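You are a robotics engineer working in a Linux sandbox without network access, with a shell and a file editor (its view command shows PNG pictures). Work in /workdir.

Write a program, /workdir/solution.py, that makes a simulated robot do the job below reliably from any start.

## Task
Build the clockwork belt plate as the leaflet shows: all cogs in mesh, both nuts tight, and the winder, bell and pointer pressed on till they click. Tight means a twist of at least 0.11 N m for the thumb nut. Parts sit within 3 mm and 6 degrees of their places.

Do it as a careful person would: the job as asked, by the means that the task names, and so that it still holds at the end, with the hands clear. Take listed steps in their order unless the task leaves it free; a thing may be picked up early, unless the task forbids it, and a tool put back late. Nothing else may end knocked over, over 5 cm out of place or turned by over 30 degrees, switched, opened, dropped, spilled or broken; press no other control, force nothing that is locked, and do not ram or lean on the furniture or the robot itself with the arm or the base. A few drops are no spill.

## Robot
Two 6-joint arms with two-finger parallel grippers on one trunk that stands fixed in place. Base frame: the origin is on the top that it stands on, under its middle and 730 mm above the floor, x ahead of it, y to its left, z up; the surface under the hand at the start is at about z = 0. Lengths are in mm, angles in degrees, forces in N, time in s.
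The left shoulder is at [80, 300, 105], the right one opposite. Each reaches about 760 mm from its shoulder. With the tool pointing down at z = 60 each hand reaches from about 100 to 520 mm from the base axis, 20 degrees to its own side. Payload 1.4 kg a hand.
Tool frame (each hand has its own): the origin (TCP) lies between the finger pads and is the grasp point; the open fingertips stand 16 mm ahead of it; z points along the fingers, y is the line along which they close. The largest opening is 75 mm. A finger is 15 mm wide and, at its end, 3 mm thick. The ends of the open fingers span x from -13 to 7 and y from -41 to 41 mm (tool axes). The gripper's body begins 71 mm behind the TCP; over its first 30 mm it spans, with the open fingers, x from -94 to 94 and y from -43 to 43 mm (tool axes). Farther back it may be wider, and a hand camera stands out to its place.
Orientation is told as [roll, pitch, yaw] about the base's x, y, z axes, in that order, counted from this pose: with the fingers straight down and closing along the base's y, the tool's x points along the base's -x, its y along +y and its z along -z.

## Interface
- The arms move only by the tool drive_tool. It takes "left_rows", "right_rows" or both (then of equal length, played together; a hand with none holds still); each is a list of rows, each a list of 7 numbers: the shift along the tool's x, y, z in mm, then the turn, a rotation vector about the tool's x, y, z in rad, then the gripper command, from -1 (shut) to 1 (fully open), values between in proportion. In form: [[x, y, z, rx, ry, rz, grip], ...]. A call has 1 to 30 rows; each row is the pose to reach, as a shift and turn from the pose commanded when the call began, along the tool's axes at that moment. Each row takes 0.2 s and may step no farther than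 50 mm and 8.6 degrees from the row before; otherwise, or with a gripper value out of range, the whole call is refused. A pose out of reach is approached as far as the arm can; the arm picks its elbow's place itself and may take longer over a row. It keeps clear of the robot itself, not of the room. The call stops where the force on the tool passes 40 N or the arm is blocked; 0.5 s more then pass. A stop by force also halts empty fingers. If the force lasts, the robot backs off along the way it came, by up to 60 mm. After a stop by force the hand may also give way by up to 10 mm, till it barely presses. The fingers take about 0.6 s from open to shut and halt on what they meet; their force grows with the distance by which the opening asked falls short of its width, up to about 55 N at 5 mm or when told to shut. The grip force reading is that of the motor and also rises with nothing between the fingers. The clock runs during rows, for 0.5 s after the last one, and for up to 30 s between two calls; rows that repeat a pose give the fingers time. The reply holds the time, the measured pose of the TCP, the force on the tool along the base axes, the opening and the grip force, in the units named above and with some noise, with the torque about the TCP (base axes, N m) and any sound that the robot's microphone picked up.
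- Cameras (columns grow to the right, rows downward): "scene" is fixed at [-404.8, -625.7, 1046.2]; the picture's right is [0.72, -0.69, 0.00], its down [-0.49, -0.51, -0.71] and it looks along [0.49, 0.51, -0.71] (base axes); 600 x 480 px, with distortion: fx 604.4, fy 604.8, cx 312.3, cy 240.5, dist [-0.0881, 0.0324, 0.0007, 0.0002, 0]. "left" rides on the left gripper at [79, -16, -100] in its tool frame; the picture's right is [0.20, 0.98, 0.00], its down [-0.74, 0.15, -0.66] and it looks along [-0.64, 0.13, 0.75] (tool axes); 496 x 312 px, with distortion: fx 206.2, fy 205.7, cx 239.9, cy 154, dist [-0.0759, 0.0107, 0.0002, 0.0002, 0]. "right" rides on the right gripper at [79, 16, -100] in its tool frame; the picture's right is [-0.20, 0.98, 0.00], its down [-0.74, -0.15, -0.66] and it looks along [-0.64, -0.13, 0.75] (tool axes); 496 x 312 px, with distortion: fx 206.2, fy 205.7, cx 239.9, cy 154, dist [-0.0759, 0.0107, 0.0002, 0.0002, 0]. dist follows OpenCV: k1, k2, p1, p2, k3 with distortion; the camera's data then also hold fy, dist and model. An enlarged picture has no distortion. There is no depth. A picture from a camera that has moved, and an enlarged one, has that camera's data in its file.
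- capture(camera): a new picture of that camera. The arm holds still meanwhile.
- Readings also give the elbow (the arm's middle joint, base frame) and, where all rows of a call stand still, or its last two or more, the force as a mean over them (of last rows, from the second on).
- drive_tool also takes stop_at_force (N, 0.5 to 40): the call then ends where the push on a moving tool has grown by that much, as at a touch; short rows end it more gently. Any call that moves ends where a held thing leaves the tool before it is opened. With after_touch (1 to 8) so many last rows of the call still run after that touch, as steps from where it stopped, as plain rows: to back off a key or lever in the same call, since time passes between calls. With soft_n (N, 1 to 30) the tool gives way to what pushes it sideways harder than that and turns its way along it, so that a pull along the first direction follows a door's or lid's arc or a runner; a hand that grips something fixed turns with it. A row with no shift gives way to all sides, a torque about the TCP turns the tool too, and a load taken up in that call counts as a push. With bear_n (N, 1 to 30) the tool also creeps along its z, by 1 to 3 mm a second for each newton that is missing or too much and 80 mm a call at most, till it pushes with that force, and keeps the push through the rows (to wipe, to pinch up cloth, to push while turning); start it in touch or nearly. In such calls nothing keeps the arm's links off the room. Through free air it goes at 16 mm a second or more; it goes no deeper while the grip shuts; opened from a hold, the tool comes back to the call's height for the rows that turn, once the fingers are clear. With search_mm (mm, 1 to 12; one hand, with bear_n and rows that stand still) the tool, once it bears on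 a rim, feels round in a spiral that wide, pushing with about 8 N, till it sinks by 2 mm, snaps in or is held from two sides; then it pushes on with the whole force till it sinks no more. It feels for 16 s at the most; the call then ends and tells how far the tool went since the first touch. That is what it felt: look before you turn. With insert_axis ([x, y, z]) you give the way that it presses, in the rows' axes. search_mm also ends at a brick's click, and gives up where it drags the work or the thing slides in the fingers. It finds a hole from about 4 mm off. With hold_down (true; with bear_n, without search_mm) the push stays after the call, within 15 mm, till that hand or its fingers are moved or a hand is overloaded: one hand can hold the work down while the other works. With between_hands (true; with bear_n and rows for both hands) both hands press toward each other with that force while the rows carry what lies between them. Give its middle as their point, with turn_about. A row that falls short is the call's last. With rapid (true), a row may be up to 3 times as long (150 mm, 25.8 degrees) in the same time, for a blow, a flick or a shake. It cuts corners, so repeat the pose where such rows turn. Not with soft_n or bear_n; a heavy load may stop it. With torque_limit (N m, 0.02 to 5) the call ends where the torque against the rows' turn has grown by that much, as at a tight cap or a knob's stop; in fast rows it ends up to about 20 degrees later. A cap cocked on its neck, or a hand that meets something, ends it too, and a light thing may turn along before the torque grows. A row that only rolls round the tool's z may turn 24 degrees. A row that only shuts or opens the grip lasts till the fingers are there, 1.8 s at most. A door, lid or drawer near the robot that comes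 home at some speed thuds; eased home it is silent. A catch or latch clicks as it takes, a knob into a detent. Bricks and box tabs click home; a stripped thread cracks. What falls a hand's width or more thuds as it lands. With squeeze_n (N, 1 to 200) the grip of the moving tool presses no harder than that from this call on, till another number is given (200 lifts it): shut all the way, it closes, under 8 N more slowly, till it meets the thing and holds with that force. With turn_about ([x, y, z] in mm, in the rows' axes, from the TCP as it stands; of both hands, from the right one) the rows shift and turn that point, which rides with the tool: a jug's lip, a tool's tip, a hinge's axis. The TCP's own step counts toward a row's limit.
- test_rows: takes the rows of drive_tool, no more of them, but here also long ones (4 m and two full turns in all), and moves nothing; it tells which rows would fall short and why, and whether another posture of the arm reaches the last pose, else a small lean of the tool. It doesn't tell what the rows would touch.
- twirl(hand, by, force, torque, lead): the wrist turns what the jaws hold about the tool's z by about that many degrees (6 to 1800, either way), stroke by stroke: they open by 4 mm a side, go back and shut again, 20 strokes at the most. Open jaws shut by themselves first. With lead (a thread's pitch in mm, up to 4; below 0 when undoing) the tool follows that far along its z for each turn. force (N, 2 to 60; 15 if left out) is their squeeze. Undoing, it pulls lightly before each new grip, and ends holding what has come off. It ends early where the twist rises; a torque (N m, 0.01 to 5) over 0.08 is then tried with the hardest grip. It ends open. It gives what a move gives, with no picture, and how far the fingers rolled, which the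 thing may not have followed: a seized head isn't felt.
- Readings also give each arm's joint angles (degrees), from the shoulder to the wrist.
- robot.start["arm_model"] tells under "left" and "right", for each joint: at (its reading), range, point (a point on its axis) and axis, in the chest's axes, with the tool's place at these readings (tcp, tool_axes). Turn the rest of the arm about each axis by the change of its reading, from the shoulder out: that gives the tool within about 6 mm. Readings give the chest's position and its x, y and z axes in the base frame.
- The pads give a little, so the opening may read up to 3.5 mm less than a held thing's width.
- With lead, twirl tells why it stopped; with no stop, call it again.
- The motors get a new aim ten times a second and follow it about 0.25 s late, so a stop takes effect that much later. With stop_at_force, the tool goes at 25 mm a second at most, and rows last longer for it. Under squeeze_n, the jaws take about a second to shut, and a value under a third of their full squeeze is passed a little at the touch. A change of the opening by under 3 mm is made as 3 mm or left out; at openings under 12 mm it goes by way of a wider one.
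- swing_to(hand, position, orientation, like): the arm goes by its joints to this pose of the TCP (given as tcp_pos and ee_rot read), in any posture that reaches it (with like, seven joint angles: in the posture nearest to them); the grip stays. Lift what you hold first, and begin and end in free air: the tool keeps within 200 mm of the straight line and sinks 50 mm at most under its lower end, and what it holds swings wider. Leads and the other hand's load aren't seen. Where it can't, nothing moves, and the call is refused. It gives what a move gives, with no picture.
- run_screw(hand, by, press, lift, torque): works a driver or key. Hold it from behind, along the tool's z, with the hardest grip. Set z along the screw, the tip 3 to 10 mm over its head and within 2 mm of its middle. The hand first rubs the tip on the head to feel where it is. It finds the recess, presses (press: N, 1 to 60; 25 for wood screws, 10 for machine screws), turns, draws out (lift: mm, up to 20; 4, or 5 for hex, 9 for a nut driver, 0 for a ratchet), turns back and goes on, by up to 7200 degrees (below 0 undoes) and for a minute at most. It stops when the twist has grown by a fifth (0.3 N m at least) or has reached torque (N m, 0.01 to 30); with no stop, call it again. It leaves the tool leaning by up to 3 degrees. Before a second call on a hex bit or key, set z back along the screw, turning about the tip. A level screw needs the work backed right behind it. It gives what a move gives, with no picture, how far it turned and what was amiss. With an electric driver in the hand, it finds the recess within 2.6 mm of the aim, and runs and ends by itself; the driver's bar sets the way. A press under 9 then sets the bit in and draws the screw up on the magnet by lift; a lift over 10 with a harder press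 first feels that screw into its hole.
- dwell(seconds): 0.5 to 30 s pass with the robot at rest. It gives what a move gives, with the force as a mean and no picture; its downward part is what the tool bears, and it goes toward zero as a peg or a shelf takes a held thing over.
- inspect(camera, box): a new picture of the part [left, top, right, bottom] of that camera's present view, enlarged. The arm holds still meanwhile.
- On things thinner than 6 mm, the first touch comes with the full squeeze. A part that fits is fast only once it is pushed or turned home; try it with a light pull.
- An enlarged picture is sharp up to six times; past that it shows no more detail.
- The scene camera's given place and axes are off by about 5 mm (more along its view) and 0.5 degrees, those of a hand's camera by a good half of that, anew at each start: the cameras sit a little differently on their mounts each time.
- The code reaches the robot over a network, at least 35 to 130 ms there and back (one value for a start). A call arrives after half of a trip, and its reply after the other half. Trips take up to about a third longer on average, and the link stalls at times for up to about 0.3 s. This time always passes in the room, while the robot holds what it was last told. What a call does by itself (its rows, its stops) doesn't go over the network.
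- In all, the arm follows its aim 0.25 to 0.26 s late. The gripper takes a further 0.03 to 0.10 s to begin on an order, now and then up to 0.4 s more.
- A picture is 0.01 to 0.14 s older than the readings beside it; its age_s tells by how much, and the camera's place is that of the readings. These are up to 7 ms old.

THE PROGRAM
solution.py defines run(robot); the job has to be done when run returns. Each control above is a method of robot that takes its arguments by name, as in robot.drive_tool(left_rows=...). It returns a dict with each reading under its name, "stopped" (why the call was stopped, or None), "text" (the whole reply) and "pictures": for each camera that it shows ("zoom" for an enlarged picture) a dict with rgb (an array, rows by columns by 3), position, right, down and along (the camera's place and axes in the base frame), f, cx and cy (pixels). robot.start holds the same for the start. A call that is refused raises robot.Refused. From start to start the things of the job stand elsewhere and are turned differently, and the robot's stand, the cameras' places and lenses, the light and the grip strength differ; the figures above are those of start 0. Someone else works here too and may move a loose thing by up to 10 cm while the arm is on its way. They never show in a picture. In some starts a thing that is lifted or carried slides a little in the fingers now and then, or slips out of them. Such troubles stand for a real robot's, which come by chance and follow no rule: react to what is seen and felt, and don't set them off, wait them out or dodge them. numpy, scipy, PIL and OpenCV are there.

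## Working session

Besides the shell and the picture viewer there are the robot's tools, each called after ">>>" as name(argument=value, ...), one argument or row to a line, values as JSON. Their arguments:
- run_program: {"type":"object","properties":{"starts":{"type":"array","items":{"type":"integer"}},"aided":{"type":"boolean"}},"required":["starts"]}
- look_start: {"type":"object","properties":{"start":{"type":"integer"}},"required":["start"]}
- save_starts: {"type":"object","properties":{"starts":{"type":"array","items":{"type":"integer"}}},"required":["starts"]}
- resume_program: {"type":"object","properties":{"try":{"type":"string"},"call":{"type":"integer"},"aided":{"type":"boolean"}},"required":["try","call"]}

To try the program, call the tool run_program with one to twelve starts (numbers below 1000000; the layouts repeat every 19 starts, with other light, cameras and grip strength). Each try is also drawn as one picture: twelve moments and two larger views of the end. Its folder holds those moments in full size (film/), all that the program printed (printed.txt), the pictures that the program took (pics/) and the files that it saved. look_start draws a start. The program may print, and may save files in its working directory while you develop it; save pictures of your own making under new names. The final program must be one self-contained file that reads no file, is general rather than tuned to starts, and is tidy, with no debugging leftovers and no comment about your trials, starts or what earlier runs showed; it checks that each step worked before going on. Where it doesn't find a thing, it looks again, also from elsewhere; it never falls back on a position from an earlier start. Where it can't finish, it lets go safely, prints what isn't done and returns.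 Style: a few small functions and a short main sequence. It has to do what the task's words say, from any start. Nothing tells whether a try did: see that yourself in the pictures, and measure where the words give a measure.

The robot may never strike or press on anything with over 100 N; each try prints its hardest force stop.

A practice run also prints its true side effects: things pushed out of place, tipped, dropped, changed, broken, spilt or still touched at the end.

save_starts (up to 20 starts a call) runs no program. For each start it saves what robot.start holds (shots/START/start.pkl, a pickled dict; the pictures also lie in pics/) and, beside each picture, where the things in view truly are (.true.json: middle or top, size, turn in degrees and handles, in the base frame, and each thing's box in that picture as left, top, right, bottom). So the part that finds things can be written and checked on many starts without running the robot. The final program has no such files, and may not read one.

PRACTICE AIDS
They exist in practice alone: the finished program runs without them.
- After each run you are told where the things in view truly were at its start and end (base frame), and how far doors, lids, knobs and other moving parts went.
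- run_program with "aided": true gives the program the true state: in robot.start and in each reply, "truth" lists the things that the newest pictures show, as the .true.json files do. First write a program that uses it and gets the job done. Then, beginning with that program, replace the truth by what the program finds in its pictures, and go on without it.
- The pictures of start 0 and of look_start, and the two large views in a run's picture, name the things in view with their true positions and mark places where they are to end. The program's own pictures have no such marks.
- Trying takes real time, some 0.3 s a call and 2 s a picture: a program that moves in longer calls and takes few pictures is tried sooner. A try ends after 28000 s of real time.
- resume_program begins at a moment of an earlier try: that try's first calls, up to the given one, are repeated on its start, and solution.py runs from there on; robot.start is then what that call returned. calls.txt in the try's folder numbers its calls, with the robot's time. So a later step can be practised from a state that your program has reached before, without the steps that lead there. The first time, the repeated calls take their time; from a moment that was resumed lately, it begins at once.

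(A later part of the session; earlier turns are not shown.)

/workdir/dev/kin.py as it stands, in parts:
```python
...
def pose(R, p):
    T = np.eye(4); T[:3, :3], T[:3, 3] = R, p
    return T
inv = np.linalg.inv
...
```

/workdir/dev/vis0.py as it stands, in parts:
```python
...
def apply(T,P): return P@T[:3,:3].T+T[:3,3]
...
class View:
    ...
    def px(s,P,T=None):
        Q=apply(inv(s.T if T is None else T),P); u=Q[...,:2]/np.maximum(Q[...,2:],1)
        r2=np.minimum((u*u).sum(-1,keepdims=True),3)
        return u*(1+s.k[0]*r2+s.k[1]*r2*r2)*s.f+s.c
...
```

View /workdir/view/b.png

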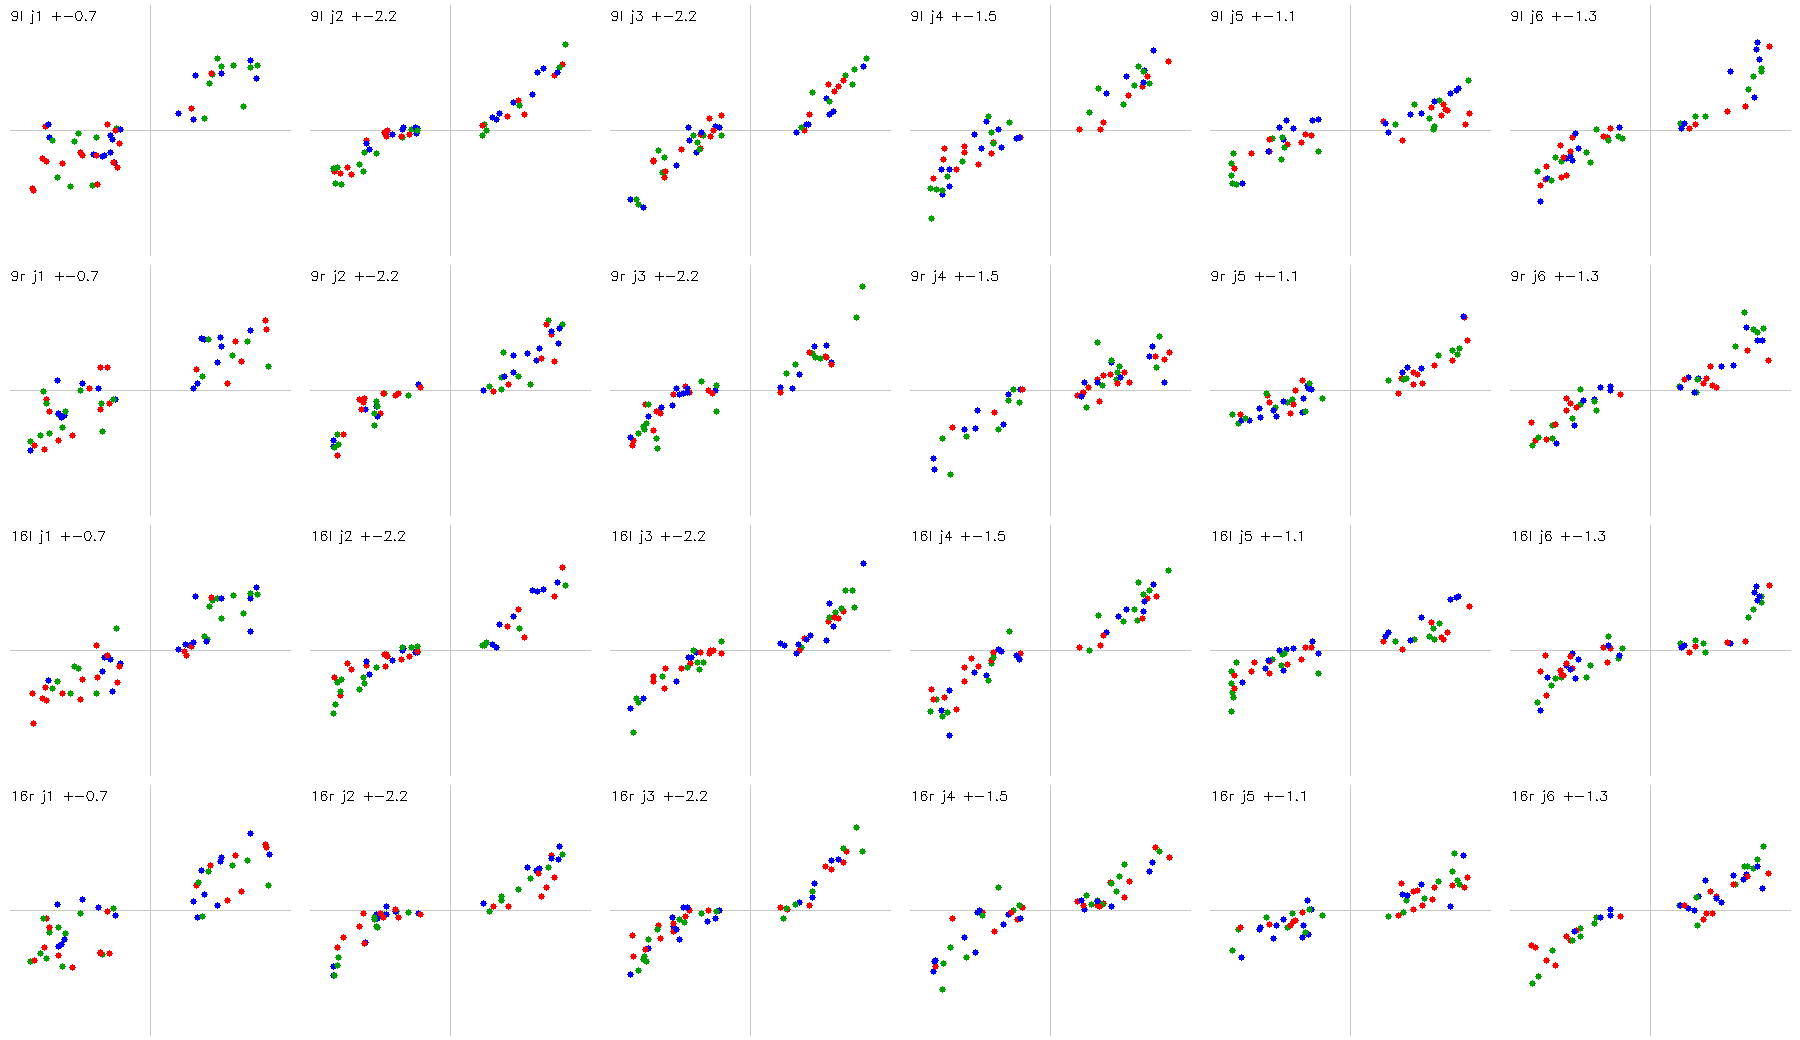

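```bash
cd /workdir
cat > /tmp/a.py <<'E'
import sys; sys.path.insert(0,'/workdir/dev')
from vis0 import *
par,views,Ts=pickle.load(open('/tmp/plate2.pkl','rb'))
ims=[]
d=pickle.load(open(f'runs/006_start9/log.pkl','rb'))
Tc=pose(np.eye(3),[317+1.1,150-.5,0])@inv(Ts[0])
print(Tc[:3,3],d['scene']['position'])
for t,o,p in d['pics']:
    if t['name'] in('large gold cog','small silver cog','copper double cog'):
        v=View(p,Tc.copy()); z=9+(16 if 'double' in t['name'] else 6)
        g=(np.mgrid[-300:300,-300:300]/300*(34 if 'large' in t['name'] else 30 if 'cop' in t['name'] else 20))
        P=np.stack([t['centre'][0]+g[1],t['centre'][1]-g[0],z+0*g[0]],-1)
        u=v.px(P).astype(np.float32)
        ims.append(cv2.remap(v.rgb,u[...,0],u[...,1],cv2.INTER_CUBIC)[:,:,::-1])
cv2.imwrite('view/a.png',np.hstack(ims))
# finger side view, rectified on the plane of the near finger
out,LOG,pics=pickle.load(open('runs/008_start16/log.pkl','rb'))
ims=[]
for (T,p),w in zip(pics,(30,120)):
    v=View(p); g=np.mgrid[-400:400,-400:400]/400*w
    P=apply(T,np.stack([g[1]-10,0*g[0]-14,g[0]+(0 if w<50 else -70)],-1)); u=v.px(P).astype(np.float32)
    im=cv2.remap((255*(v.rgb/255)**.6).astype(np.uint8),u[...,0],u[...,1],cv2.INTER_CUBIC)[:,:,::-1].copy()
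    for k in range(0,800,int(400/w*10) if w>50 else 1000): im[k,::4]=255; im[::4,k]=255
    if w<50:
        for k in np.arange(0,800,400/6).round().astype(int): im[k,::4]=255; im[::4,k]=255
    ims.append(im)
cv2.imwrite('view/b.png',np.hstack(ims))
E
python3 /tmp/a.py
```

```text
[   9.62 -401.71  855.25] [  11.  -404.   864.6]
```

View /workdir/view/a.png

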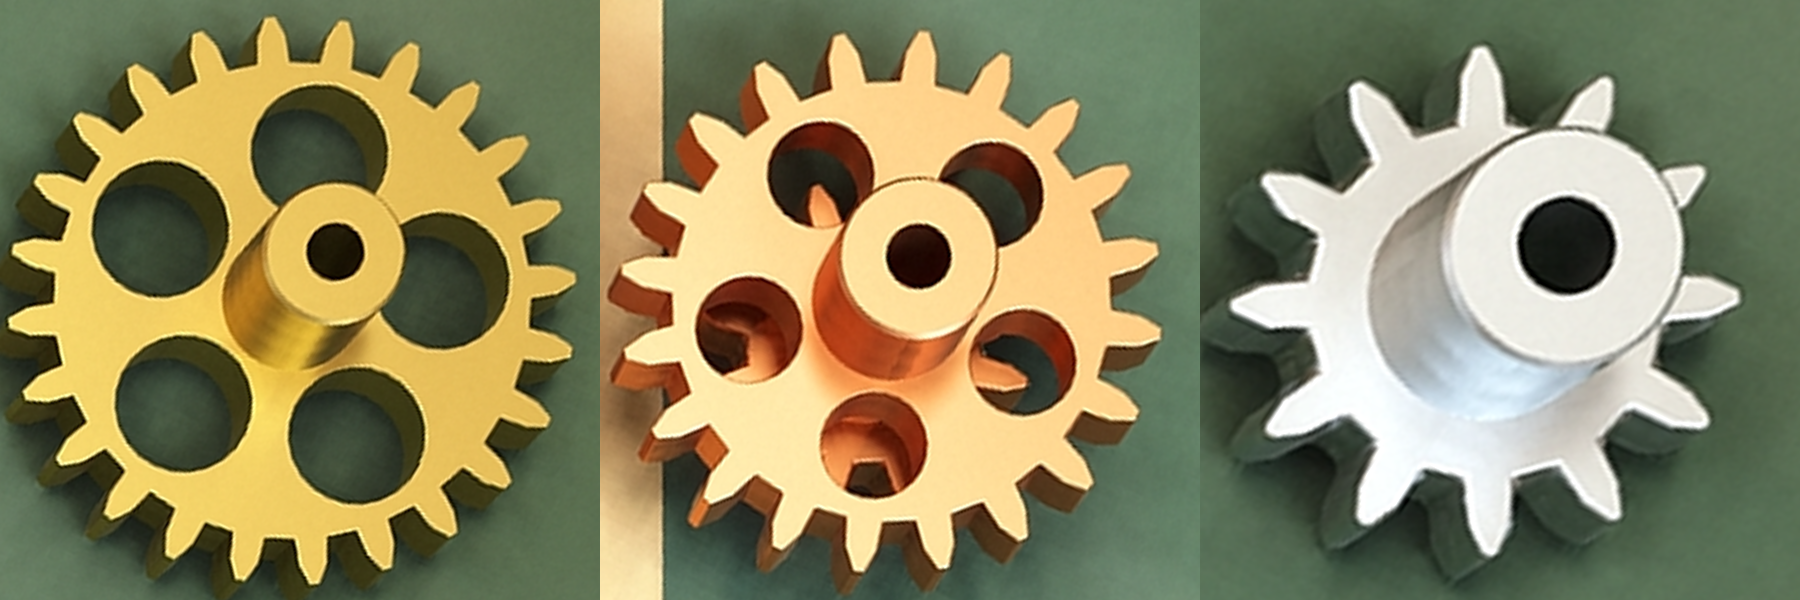

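View /workdir/view/b.png

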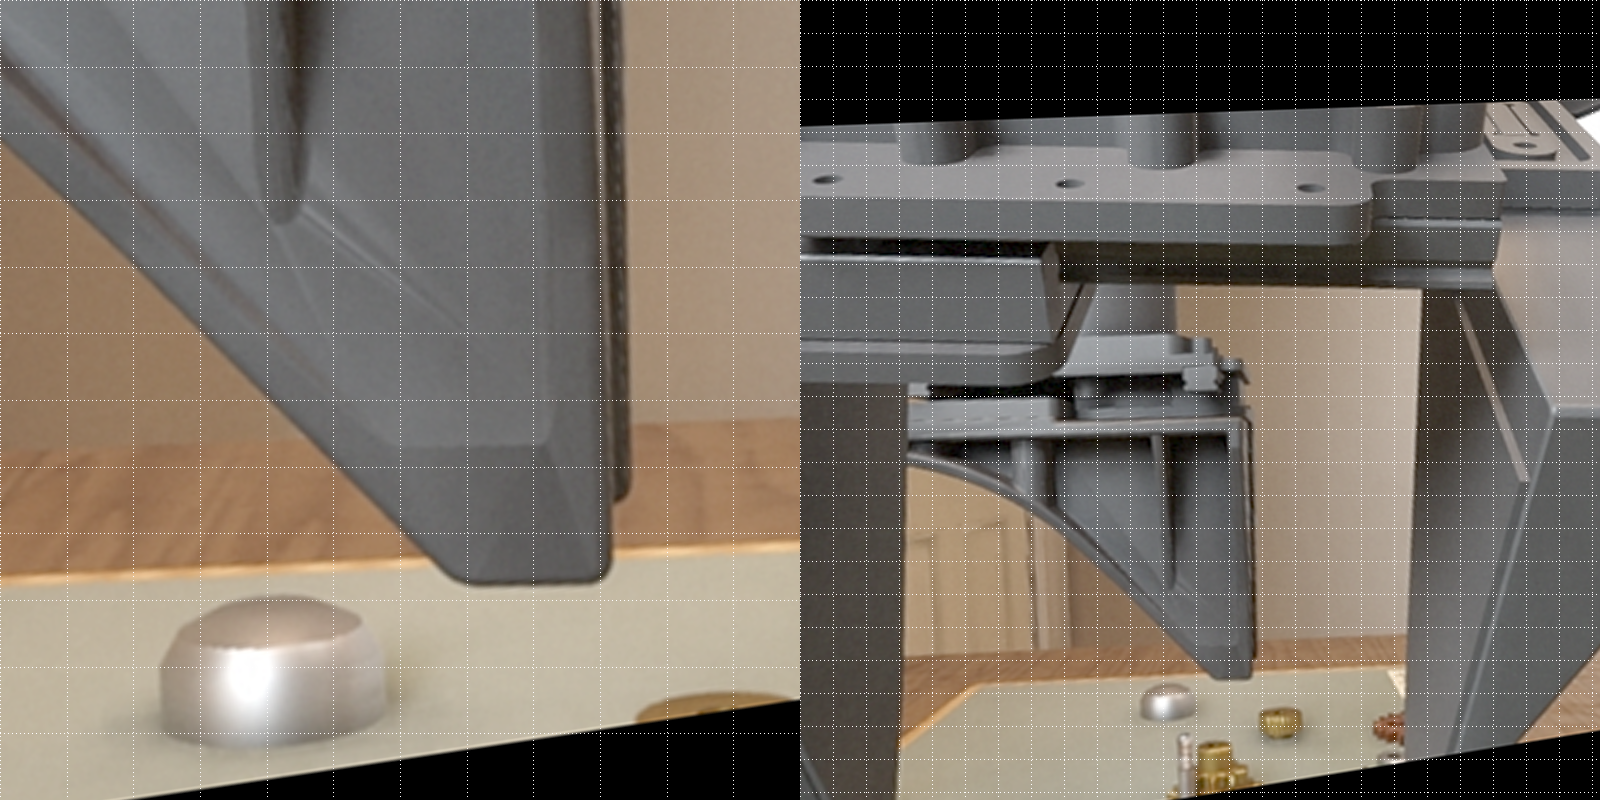

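```bash
cd /workdir && ls -la . dev runs view | head -120
```

```text
.:
total 48
drwxr-xr-x  8 agent agent 4096 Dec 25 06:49 .
drwxr-xr-x 22 root  root  4096 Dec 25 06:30 ..
drwxr-xr-x  2 agent agent 4096 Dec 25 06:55 dev
drwxr-xr-x  2 agent agent 4096 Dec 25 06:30 pics
drwxr-xr-x 12 agent agent 4096 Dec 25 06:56 runs
drwxr-xr-x 21 agent agent 4096 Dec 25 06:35 shots
-rw-r--r--  1 agent agent 5337 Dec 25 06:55 solution.py
drwxr-xr-x  3 agent agent 4096 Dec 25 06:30 start0
-rw-r--r--  1 agent agent  487 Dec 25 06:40 tools_m.py
drwxr-xr-x  2 agent agent 4096 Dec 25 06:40 view

dev:
total 52
drwxr-xr-x 2 agent agent 4096 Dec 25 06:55 .
drwxr-xr-x 8 agent agent 4096 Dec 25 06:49 ..
-rw-r--r-- 1 agent agent 1211 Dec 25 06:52 calarm.py
-rw-r--r-- 1 agent agent  956 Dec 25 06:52 calarm2.py
-rw-r--r-- 1 agent agent 2154 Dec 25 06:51 calplate.py
-rw-r--r-- 1 agent agent 1328 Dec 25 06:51 calplate2.py
-rw-r--r-- 1 agent agent 2104 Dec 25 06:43 e1.py
-rw-r--r-- 1 agent agent  949 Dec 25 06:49 e2.py
-rw-r--r-- 1 agent agent 1283 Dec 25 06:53 e3.py
-rw-r--r-- 1 agent agent 1985 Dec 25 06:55 e4.py
-rw-r--r-- 1 agent agent 2308 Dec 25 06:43 kin.py
-rw-r--r-- 1 agent agent 5032 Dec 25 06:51 vis0.py

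runs:
total 48
drwxr-xr-x 12 agent agent 4096 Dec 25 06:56 .
drwxr-xr-x  8 agent agent 4096 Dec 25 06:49 ..
drwxr-xr-x  3 agent agent 4096 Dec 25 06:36 002_start1
drwxr-xr-x  4 agent agent 4096 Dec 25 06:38 003_start8
drwxr-xr-x  4 agent agent 4096 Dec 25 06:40 004_start3
drwxr-xr-x  4 agent agent 4096 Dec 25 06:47 005_start8
drwxr-xr-x  4 agent agent 4096 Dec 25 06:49 006_start16
drwxr-xr-x  4 agent agent 4096 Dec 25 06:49 006_start6
drwxr-xr-x  4 agent agent 4096 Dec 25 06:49 006_start9
drwxr-xr-x  4 agent agent 4096 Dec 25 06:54 007_start9
drwxr-xr-x  4 agent agent 4096 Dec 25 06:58 008_start16
drwxr-xr-x  4 agent agent 4096 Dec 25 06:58 008_start9

view:
total 17452
drwxr-xr-x 2 agent agent    4096 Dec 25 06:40 .
drwxr-xr-x 8 agent agent    4096 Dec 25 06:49 ..
-rw-r--r-- 1 agent agent 1261715 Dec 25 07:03 a.png
-rw-r--r-- 1 agent agent 1158288 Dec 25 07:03 b.png
-rw-r--r-- 1 agent agent 2742756 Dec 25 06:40 c.png
-rw-r--r-- 1 agent agent 2181327 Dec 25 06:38 l1.png
-rw-r--r-- 1 agent agent 1361370 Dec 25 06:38 l2.png
-rw-r--r-- 1 agent agent 2843577 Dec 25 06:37 sc0.png
-rw-r--r-- 1 agent agent 2845574 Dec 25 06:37 sc12.png
-rw-r--r-- 1 agent agent  529521 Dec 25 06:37 sc18.png
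-rw-r--r-- 1 agent agent 2916358 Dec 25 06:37 sc6.png
```

```bash
cd /workdir && cat dev/kin.py dev/e1.py dev/vis0.py
```

```text
import pickle, time
import numpy as np, cv2
from scipy.spatial.transform import Rotation as Rot

DOWN = np.diag([-1.0, 1.0, -1.0])
SIDE = {"left": 1, "right": -1}
def rot(axis, deg):
    return Rot.from_rotvec(np.radians(deg) * np.asarray(axis, float)).as_matrix()
X, Y, Z = np.eye(3)
def pose(R, p):
    T = np.eye(4); T[:3, :3], T[:3, 3] = R, p
    return T
inv = np.linalg.inv
L = dict(sh=20.0, up=264.0, fore=252.24, bend=13.76, wrist=74.0, tx=44.0, tz=166.3)
def fk(hand, q, L=L):
    s = SIDE[hand]
    R = rot(Z, -s * q[0])
    a, b = np.radians(q[1]), np.radians(q[1] + q[2] - L['bend'])
    p = np.array([60, 300 * s, 105]) + R @ [L['sh'] + L['up'] * np.sin(a) + L['fore'] * np.sin(b), 0, L['up'] * np.cos(a) + L['fore'] * np.cos(b)]
    R = R @ rot(Y, q[1] + q[2] + q[3] - 180)
    p = p - L['wrist'] * R[:, 2]
    R = R @ rot(X, s * (q[4] - 90)) @ rot(Z, s * q[5]) @ DOWN
    return pose(R, p + R @ [L['tx'], 0, L['tz']])
LO = np.array([-148, -88, 2, -88, 2, -118.]); HI = np.array([173, 118, 175, 88, 178, 118.])
def ik(hand, T):
    s = SIDE[hand]
    w = T[:3, 3] - T[:3, :3] @ [L['tx'], 0, L['tz']] - [60, 300 * s, 105]
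    yaw = np.degrees(np.arctan2(w[1], w[0]))
    pitch, side, roll = Rot.from_matrix(rot(Z, -yaw) @ T[:3, :3] @ DOWN).as_euler("YXZ", degrees=True)
    r = np.hypot(w[0], w[1]) - L['sh'] + L['wrist'] * np.sin(np.radians(pitch))
    h = w[2] + L['wrist'] * np.cos(np.radians(pitch))
    c = (r * r + h * h - L['up'] ** 2 - L['fore'] ** 2) / (2 * L['up'] * L['fore'])
    if abs(c) > 1: return None
    e = np.arccos(c)
    q2 = np.degrees(np.arctan2(r, h) - np.arctan2(L['fore'] * np.sin(e), L['up'] + L['fore'] * c))
    q3 = np.degrees(e) + L['bend']
    return np.array([-s * yaw, q2, q3, pitch + 180 - q2 - q3, 90 + s * side, s * roll])
def margin(hand, T):
    q = ik(hand, T)
    return -99 if q is None else min((q - LO).min(), (HI - q).min())
def read(r, hand):
    return pose(Rot.from_euler("xyz", r[hand + "_ee_rot"], degrees=True).as_matrix() @ DOWN, r[hand + "_tcp_pos"])
def joints(r, hand):
    return np.delete(r[hand + "_joint angles"], 2)
def tool(p, yaw=0, out=0, side=0):
    return pose(rot(Z, yaw) @ rot(Y, -out) @ rot(X, side) @ DOWN, p)
def row(D, g):
    return [*map(float, D[:3, 3]), *map(float, Rot.from_matrix(D[:3, :3]).as_rotvec()), float(g)]
LOG=[]
class Arm:
    def __init__(s, robot, hand):
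        s.robot, s.hand, s.g = robot, hand, 1
        s.cmd = read(robot.start, hand)
    def go(s, T, step=35, hold=0, tag='', **kw):
        D = inv(s.cmd) @ T
        rv = Rot.from_matrix(D[:3,:3]).as_rotvec()
        n = int(max(1, np.ceil(np.linalg.norm(D[:3,3])/step), np.ceil(np.degrees(np.linalg.norm(rv))/8)))
        rows = [[*map(float,D[:3,3]*k/n), *map(float,rv*k/n), s.g] for k in range(1,n+1)]
        rows += [rows[-1]]*hold
        t=time.time()
        r = s.robot.drive_tool(**{s.hand+'_rows': rows}, **kw)
        s.cmd = T
        LOG.append(dict(tag=tag,hand=s.hand,cmd=T,r={k:v for k,v in r.items() if k!='pictures'},dt=time.time()-t))
        if r['stopped'] or 'reach' in r['text']: print(tag, r['text'])
        return r
def project(p,P):
    d=np.array(P)-p['position']; z=d@p['along']; x=d@p['right']/z; y=d@p['down']/z
    k=p.get('dist',np.zeros(5)); r2=x*x+y*y; s=1+k[0]*r2+k[1]*r2*r2
    return np.stack([p['cx']+p['f']*x*s,p['cy']+p.get('fy',p['f'])*y*s],-1)
def run(robot):
    a=Arm(robot,'left')
    a.go(tool([330,200,120],-20,5),tag='big')
    T=tool([317,80,95],-40,5)
    a.go(T,tag='big')
    for i in range(3): a.go(T,tag='still')
    for ax in range(3):
        for d in [1]*6+[-1]*12+[1]*6:
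            T=T.copy(); T[ax,3]+=d
            a.go(T,tag=f'ax{ax}')
    rng=np.random.default_rng(0)
    for i in range(24):
        while True:
            T=tool([rng.uniform(290,380),rng.uniform(-20,130),rng.uniform(90,130)],rng.uniform(-90,20),rng.uniform(0,20),rng.uniform(-5,5))
            if margin('left',T)>3: break
        a.go(T,tag='rnd')
        p=robot.capture(camera='left')['pictures']['left']
        P=np.array([[317+dx,50+dy,z] for dx in(-45,45) for dy in(-95,95) for z in (20,60)])
        u=project(p,P)
        box=[max(0,u[:,0].min()),max(0,u[:,1].min()),min(496,u[:,0].max()),min(312,u[:,1].max())]
        r=robot.inspect(camera='left',box=[int(b) for b in box])
        LOG[-1]['pic']=p; LOG[-1]['zoom']=r['pictures']['zoom']
    print(r['text'])
    pickle.dump(LOG,open('log.pkl','wb'))
# offline measuring tools
import sys; sys.path.insert(0,'/workdir')
from dev.kin import *
np.set_printoptions(precision=2,suppress=True,linewidth=200)
def apply(T,P): return P@T[:3,:3].T+T[:3,3]
def step(v): return pose(Rot.from_rotvec(v[3:]).as_matrix(), v[:3])
class View:
    def __init__(s,pic,T=None):
        s.T=pose(np.column_stack([pic['right'],pic['down'],pic['along']]),pic['position']) if T is None else T
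        U,_,V=np.linalg.svd(s.T[:3,:3]); s.T[:3,:3]=U@V
        s.f=np.array([pic['f'],pic.get('fy',pic['f'])]); s.c=np.array([pic['cx'],pic['cy']]); s.k=pic.get('dist',[0,0])[:2]
        s.rgb=pic['rgb']; s.img=cv2.GaussianBlur(np.sqrt(pic['rgb'].astype(np.float32)+8),(0,0),0.8)
    def px(s,P,T=None):
        Q=apply(inv(s.T if T is None else T),P); u=Q[...,:2]/np.maximum(Q[...,2:],1)
        r2=np.minimum((u*u).sum(-1,keepdims=True),3)
        return u*(1+s.k[0]*r2+s.k[1]*r2*r2)*s.f+s.c
    def sample(s,u):
        u=u.astype(np.float32)
        return cv2.remap(s.img,u[...,0],u[...,1],cv2.INTER_LINEAR,borderMode=cv2.BORDER_REPLICATE)
    def edges(s,P,D,R,T=None):
        u=s.px(P,T); t=s.px(P+.01*D,T)-u; t/=np.linalg.norm(t,axis=1,keepdims=True)+1e-9; n=t[:,::-1]*[1,-1]
        o=np.arange(-R-1,R+1.01,.5)
        g=sum(s.sample(u[:,None]+o[:,None]*n[:,None]+k*t[:,None]) for k in(-1,0,1))/3
        g=np.linalg.norm(g[:,2:]-g[:,:-2],axis=2); o=o[1:-1]
        pk=(g[:,1:-1]>=g[:,2:])&(g[:,1:-1]>g[:,:-2])
        i=(g[:,1:-1]*pk*np.exp(-.5*(o[1:-1]/(.7*R))**2)).argmax(1)+1; k=np.arange(len(u))
        a,b,c=g[k,i-1],g[k,i],g[k,i+1]
        d=o[i]+.5*np.clip(.5*(a-c)/(a-2*b+c-1e-9),-1,1)
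        ins=((u>3)&(u<np.array(s.rgb.shape[1::-1])-4)).all(1)
        return u+d[:,None]*n,n,b*pk[k,i-1]*ins
def circle(r,z,c=(0,0),n=32):
    a=np.arange(n)*2*np.pi/n
    return np.c_[c[0]+r*np.cos(a),c[1]+r*np.sin(a),z+0*a],np.c_[-np.sin(a),np.cos(a),0*a]
def line(a,b,n):
    a,b=np.array(a,float),np.array(b,float); t=(np.arange(n)[:,None]+.5)/n
    return a+t*(b-a),np.tile((b-a)/np.linalg.norm(b-a),(n,1))
def sides(r,z0,z1,eye,c=(0,0),n=8):
    d=eye[:2]-c; a=np.arctan2(d[1],d[0]); b=np.arccos(min(1,r/np.linalg.norm(d)))
    return join([line([c[0]+r*np.cos(x),c[1]+r*np.sin(x),z0],[c[0]+r*np.cos(x),c[1]+r*np.sin(x),z1],n) for x in(a+b,a-b)])
def join(L): return np.vstack([l[0] for l in L]),np.vstack([l[1] for l in L])
def hidden(P,eye,solids):
    h=np.zeros(len(P),bool); d=eye-P
    for x,y,r,z0,z1 in solids:
        t0=(z0+.05-P[:,2])/d[:,2]; t1=(z1-.05-P[:,2])/d[:,2]; lo=np.maximum(np.minimum(t0,t1),0); hi=np.maximum(t0,t1)
        q=P[:,:2]-[x,y]; t=np.clip(-(q*d[:,:2]).sum(1)/(d[:,:2]**2).sum(1),lo,np.maximum(hi,lo))
        h|=(hi>lo)&(np.linalg.norm(q+t[:,None]*d[:,:2],axis=1)<r-.08)
    return h
def draw(v,P,T=None,sc=2,col=(0,255,255),im=None):
    if im is None: im=cv2.resize(v.rgb,None,fx=sc,fy=sc,interpolation=cv2.INTER_CUBIC)[:,:,::-1].copy()
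    for u in (v.px(P,T)+.5)*sc-.5:
        if abs(u).max()<1e4: cv2.circle(im,(int(round(u[0])),int(round(u[1]))),1,col,-1)
    return im
def coarse(v,P,D,R,T=None):
    gx=cv2.Sobel(v.img,-1,1,0)/8; gy=cv2.Sobel(v.img,-1,0,1)/8
    a=(gx*gx-gy*gy).sum(2); b=(2*gx*gy).sum(2); m=(gx*gx+gy*gy).sum(2)+.3**2
    F=cv2.GaussianBlur(np.dstack([a/m,b/m]),(0,0),1.5); F=np.pad(F,((R,R),(R,R),(0,0)))
    u=v.px(P,T); t=v.px(P+.01*D,T)-u; an=2*np.arctan2(t[:,1],t[:,0]); S=np.zeros((2*R+1,2*R+1))
    for (x,y),a in zip(u.round().astype(int),an):
        if 0<=x<v.rgb.shape[1] and 0<=y<v.rgb.shape[0]: S-=F[y:y+2*R+1,x:x+2*R+1]@[np.cos(a),np.sin(a)]
    i=np.unravel_index(S.argmax(),S.shape)
    return np.array([i[1]-R,i[0]-R]),S.max()/len(P)
def bundle(views,Ts,model,par,free,Rs=(6,4,3,2,2,2),psig=None):
    "views[i] sees model with object pose Ts[i] (object in camera frame); Ts index may be shared"
    par=dict(par)
    for R in Rs:
        rows=[];res=[];W=[]
        for v,i in views:
            Tc=inv(Ts[i]); P,D,vis=model(par,Tc[:3,3])
            m,n,g=v.edges(P[vis],D[vis],R,Tc)
            r=((m-v.px(P[vis],Tc))*n).sum(1); J=np.zeros((len(r),len(free)+6*len(Ts)))
            u0=v.px(P[vis],Tc)
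            for k,f in enumerate(free):
                q=dict(par); q[f]+=.01
                J[:,k]=((v.px(model(q,Tc[:3,3])[0][vis],Tc)-u0)*n).sum(1)/.01
            for k in range(6):
                e=np.eye(6)[k]*1e-4
                J[:,len(free)+6*i+k]=((v.px(P[vis],inv(Ts[i]@step(e)))-u0)*n).sum(1)/1e-4
            rows.append(J);res.append(r);W.append(np.clip(g/.5,0,1)**2)
        J=np.vstack(rows);r=np.concatenate(res);W=np.concatenate(W);x=np.zeros(J.shape[1])
        pr=np.r_[np.ones(len(free))*.3,np.tile(psig if psig is not None else [.01]*3+[10]*3,len(Ts))]
        for it in range(5):
            w=W/(1+((r-J@x)/(R/4))**2)**2
            x=np.linalg.solve(J.T@(J*w[:,None])+np.diag(pr),J.T@(w*r))
        for k,f in enumerate(free): par[f]+=x[k]
        Ts=[T@step(x[len(free)+6*i:][:6]) for i,T in enumerate(Ts)]
    print('rms',np.sqrt((w*(r-J@x)**2).sum()/w.sum()),w.mean())
    return par,Ts
```

View /workdir/start0/pics/000_scene.png

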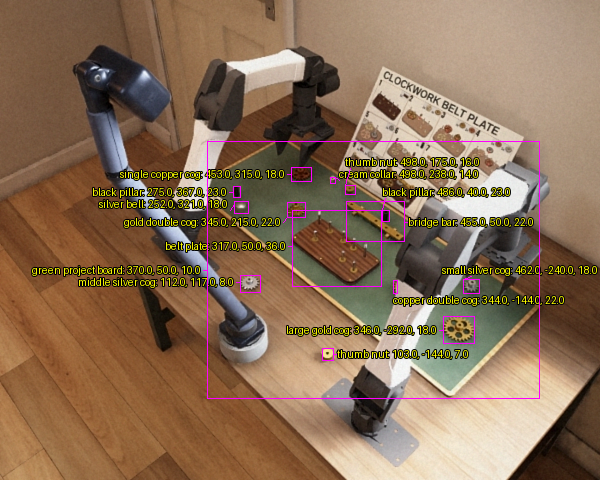

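```bash
cd /workdir && cat dev/calplate2.py dev/calarm2.py dev/e2.py dev/e3.py; ls shots/0 shots/0/pics; python3 -c "
import json;d=json.load(open('shots/0/pics/000_scene.true.json'));print(json.dumps(d)[:3500])"; ls runs/006_start9 runs/003_start8/pics runs/004_start3/pics
```

```text
from vis0 import *
import calplate as cp
par,views,Ts=pickle.load(open('/tmp/plate.pkl','rb'))
a=np.arctan2(par['Rx']-par['Lx'],par['Ly']-par['Ry']); R=rot(Z,-np.degrees(a))
for k in list('LABCRGEF')+['r1','r2','r3','r4','r5']:
    par[k+'x'],par[k+'y']=(R@[par[k+'x'],par[k+'y'],0])[:2]
Ts=[T@pose(R.T,[0,0,0]) for T in Ts]
par['r5x']=42.5; par['r5y']=95
par.update(hx=52,hy=101,zt=19.5,bx=55,by=104,zb0=12.,chp=1.5,zth=54.,rth=3.1)
def model(p,eye):
    P,D,vis=cp.model(p,eye); L=[]
    for hx,hy,z in((p['hx'],p['hy'],p['zt']),(p['bx'],p['by'],p['zb0'])):
        for s in(1,-1):
            L+=[line([p['cx']+s*hx,-80,z],[p['cx']+s*hx,80,z],30),line([-35,p['cy']+s*hy,z],[35,p['cy']+s*hy,z],15)]
    P2,D2=join(L); v2=np.ones(len(P2),bool)
    v2[90:]=((eye[:2]*np.where(abs(D2[90:,:2])<.5,np.sign(P2[90:,:2]),0)).sum(1)>0)
    return np.vstack([P,P2]),np.vstack([D,D2]),np.r_[vis,v2]
free=[k for k in par if k not in('zp','z','Lx','Ly','Rx','chp','zth','rth')]
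par,Ts=bundle(views,Ts,model,par,free,Rs=(10,6,4,3,2,2,2),psig=[.01,.01,.01,1e4,1e4,1e4])
print({k:round(float(v),2) for k,v in par.items()})
ims=[]
for v,i in (views[0],views[5]):
    Tc=inv(Ts[i]); P,D,vis=model(par,Tc[:3,3]); ims.append(draw(v,P[vis],Tc,1.5))
cv2.imwrite('view/a.png',np.hstack(ims))
pickle.dump((par,views,Ts),open('/tmp/plate2.pkl','wb'))
from vis0 import *
from scipy.optimize import least_squares
out=pickle.load(open('/tmp/arm.pkl','rb'))
def res(x,mode,show=False):
    r=[]
    for e,Tr,Tt,M in out:
        q=ik('left',Tr); lag=q-ik('left',e['cmd'])
        d=x[:6].copy()
        if mode>=1: d+=x[15:21]*np.sign(lag)
        if mode>=2:
            P=Tr[:3,3]; d[1:4]+=x[21:24]*[np.sin(np.radians(q[1])),np.sin(np.radians(q[1]+q[2]-13.76)),np.sin(np.radians(q[1:4].sum()))]
        Tp=step(np.r_[x[12:14],0,0,0,x[14]/57.3])@fk('left',q+d)@step(np.r_[x[6:9],x[9:12]/57.3])
        E=inv(Tp)@Tt; v=np.r_[E[:3,3],np.degrees(Rot.from_matrix(E[:3,:3]).as_rotvec())]
        if show: print(v,np.sign(lag))
        r+=list(v/[.3,.3,.3,.1,.1,.1])
    return np.r_[r,x/np.r_[[3]*6,[3]*3,[.3]*3,1,1,.01,[1]*9]]
for mode in (0,1,2):
    s=least_squares(res,np.zeros(24),args=(mode,))
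    print(mode,s.x, '\n  ',(s.fun[:-24].reshape(-1,6)*[.3,.3,.3,.1,.1,.1]).std(0))
    if mode==0: res(s.x,0,True)
def run(robot):
    out=dict(truth=robot.start['truth'],pics=[])
    a={h:Arm(robot,h) for h in SIDE}
    for h in SIDE:
        a[h].go(tool([330,SIDE[h]*400,140],SIDE[h]*20,5))
        a[h].go(tool([100,SIDE[h]*600,140],SIDE[h]*80,5))
    sc=robot.capture(camera='scene')['pictures']['scene']
    out['scene']=sc
    r=robot.capture(camera='scene'); out['truth']=r['truth']
    for t in r['truth']:
        if 'board' in t['name']: continue
        offs=[0]
        if 'plate' in t['name'] or 'bar' in t['name']: offs=[-55,0,55]
        for o in offs:
            u=project(sc,np.array(t['centre'])+[0,o,0])
            w=45 if o or len(offs)==1 else 75
            box=[max(0,u[0]-w),max(0,u[1]-w*.8),min(600,u[0]+w),min(480,u[1]+w*.8)]
            try: out['pics'].append((t,o,robot.inspect(camera='scene',box=[int(b) for b in box])['pictures']['zoom']))
            except robot.Refused as e: print(e)
    pickle.dump(out,open('log.pkl','wb'))
def look(robot,cam,P,w,T=None):
    p=robot.start['pictures'][cam]
    if T is not None: p=T
    u=project(p,P); H,W=p['rgb'].shape[:2]
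    return robot.inspect(camera=cam,box=[int(max(0,u[0]-w)),int(max(0,u[1]-w*H/W)),int(min(W,u[0]+w)),int(min(H,u[1]+w*H/W))])['pictures']['zoom']
def run(robot):
    out=[]
    a={h:Arm(robot,h) for h in SIDE}
    a['left'].go(tool([330,200,120],-20,5))
    a['left'].go(tool([230,40,110],-45,5),hold=2)
    a['right'].go(tool([330,-200,130],30,10))
    for g in (1,0,-.6,-1):
        a['left'].g=g
        r=a['left'].go(a['left'].cmd,hold=5)
        print(g,r['left_grip_width'],r['left_grip_force'])
        T=read(r,'left')
        p=robot.capture(camera='left')['pictures']['left']
        w=r['left_grip_width']/2
        zs=[look(robot,'left',T[:3,3]+T[:3,:3]@[0,s*w,5],42,p) for s in ((1,-1) if g>-.5 else (0,))]
        zs.append(look(robot,'left',T[:3,3]+T[:3,:3]@[0,0,-20],120,p))
        out.append((g,{k:v for k,v in r.items() if k!='pictures'},p,zs))
    a['left'].g=0
    for yaw in (-45,-120,30):
        r=a['left'].go(tool([230,40,110],yaw,5),hold=2); T=read(r,'left')
        look(robot,'scene',T[:3,3]+T[:3,:3]@[0,0,-10],45)
        look(robot,'scene',T[:3,3]+T[:3,:3]@[0,0,-60],110)
    pickle.dump(out,open('log.pkl','wb'))
shots/0:
pics
start.pkl

shots/0/pics:
000_left.json
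000_left.png
000_left.true.json
000_right.json
000_right.png
000_right.true.json
000_scene.json
000_scene.png
000_scene.true.json
{"time_s": 0.0, "things": [{"name": "belt plate", "centre": [317.0, 50.0, 36.0], "size": [208.0, 110.0, 54.0], "yaw": -90.0, "tilt": 0, "foot_top_z": [9.0, 63.0], "box": [292, 210, 381, 286]}, {"name": "large gold cog", "centre": [346.0, -292.0, 18.0], "size": [65.0, 65.0, 18.0], "yaw": 28.0, "tilt": 0, "foot_top_z": [9.0, 27.0], "box": [443, 316, 474, 343]}, {"name": "copper double cog", "centre": [344.0, -144.0, 22.0], "size": [54.0, 54.0, 26.0], "yaw": -35.0, "tilt": 0, "foot_top_z": [9.0, 35.0], "box": [393, 280, 397, 293]}, {"name": "middle silver cog", "centre": [112.0, 117.0, 8.0], "size": [44.0, 44.0, 16.0], "yaw": 74.0, "tilt": 0, "foot_top_z": [0.0, 16.0], "box": [240, 275, 260, 292]}, {"name": "gold double cog", "centre": [345.0, 215.0, 22.0], "size": [44.0, 44.0, 26.0], "yaw": 92.0, "tilt": 0, "foot_top_z": [9.0, 35.0], "box": [287, 202, 305, 217]}, {"name": "single copper cog", "centre": [453.0, 315.0, 18.0], "size": [54.0, 54.0, 18.0], "yaw": -167.0, "tilt": 0, "foot_top_z": [9.0, 27.0], "box": [291, 167, 311, 181]}, {"name": "small silver cog", "centre": [462.0, -240.0, 18.0], "size": [34.0, 34.0, 18.0], "yaw": -97.0, "tilt": 0, "foot_top_z": [9.0, 27.0], "box": [463, 279, 479, 293]}, {"name": "cream collar", "centre": [498.0, 238.0, 14.0], "size": [13.0, 14.0, 10.0], "yaw": -21.0, "tilt": 0, "foot_top_z": [9.0, 19.0], "box": [330, 177, 335, 183]}, {"name": "bridge bar", "centre": [455.0, 50.0, 22.0], "size": [176.0, 18.0, 5.0], "yaw": -90.0, "tilt": 0, "foot_top_z": [19.0, 24.0], "box": [346, 201, 404, 241]}, {"name": "black pillar", "centre": [275.0, 367.0, 23.0], "size": [13.0, 14.0, 28.0], "yaw": -168.0, "tilt": 0, "foot_top_z":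 [9.0, 37.0], "box": [233, 186, 240, 197]}, {"name": "black pillar", "centre": [486.0, 40.0, 23.0], "size": [13.0, 14.0, 28.0], "yaw": -126.0, "tilt": 0, "foot_top_z": [9.0, 37.0], "box": [382, 210, 389, 221]}, {"name": "thumb nut", "centre": [498.0, 175.0, 16.0], "size": [23.0, 24.0, 13.0], "yaw": 14.0, "tilt": 0, "foot_top_z": [9.0, 22.0], "box": [345, 185, 355, 194]}, {"name": "thumb nut", "centre": [103.0, -144.0, 7.0], "size": [23.0, 24.0, 13.0], "yaw": -120.0, "tilt": 0, "foot_top_z": [0.0, 13.0], "box": [322, 348, 333, 360]}, {"name": "silver bell", "centre": [252.0, 321.0, 18.0], "size": [34.0, 34.0, 18.0], "yaw": 29.0, "tilt": 0, "foot_top_z": [9.0, 27.0], "box": [234, 201, 248, 213]}, {"name": "red pointer", "centre": [485.0, -161.0, 16.0], "size": [28.0, 14.0, 13.0], "yaw": 117.0, "tilt": 0, "foot_top_z": [9.0, 22.0]}, {"name": "green project board", "centre": [370.0, 50.0, 10.0], "size": [860.0, 330.0, 19.0], "yaw": -90.0, "tilt": 0, "foot_top_z": [0.0, 19.0], "box": [207, 141, 539, 398]}]}
runs/003_start8/pics:
000_left.json
000_left.png
000_right.json
000_right.png
000_scene.json
000_scene.png
001_zoom.json
001_zoom.png
002_zoom.json
002_zoom.png
003_zoom.json
003_zoom.png
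004_zoom.json
004_zoom.png
005_zoom.json
005_zoom.png
006_zoom.json
006_zoom.png
007_zoom.json
007_zoom.png

runs/004_start3/pics:
000_left.json
000_left.png
000_right.json
000_right.png
000_scene.json
000_scene.png
002_zoom.json
002_zoom.png
003_zoom.json
003_zoom.png
004_zoom.json
004_zoom.png
005_zoom.json
005_zoom.png
006_zoom.json
006_zoom.png
007_zoom.json
007_zoom.png
008_zoom.json
008_zoom.png
009_zoom.json
009_zoom.png
010_zoom.json
010_zoom.png
011_zoom.json
011_zoom.png
012_zoom.json
012_zoom.png
013_zoom.json
013_zoom.png
014_zoom.json
014_zoom.png
015_zoom.json
015_zoom.png
016_zoom.json
016_zoom.png
017_zoom.json
017_zoom.png
018_zoom.json
018_zoom.png
019_zoom.json
019_zoom.png
020_zoom.json
020_zoom.png
021_zoom.json
021_zoom.png
022_zoom.json
022_zoom.png
023_zoom.json
023_zoom.png

runs/006_start9:
calls.txt
film
film.png
log.pkl
pics
printed.txt
solution.py
```

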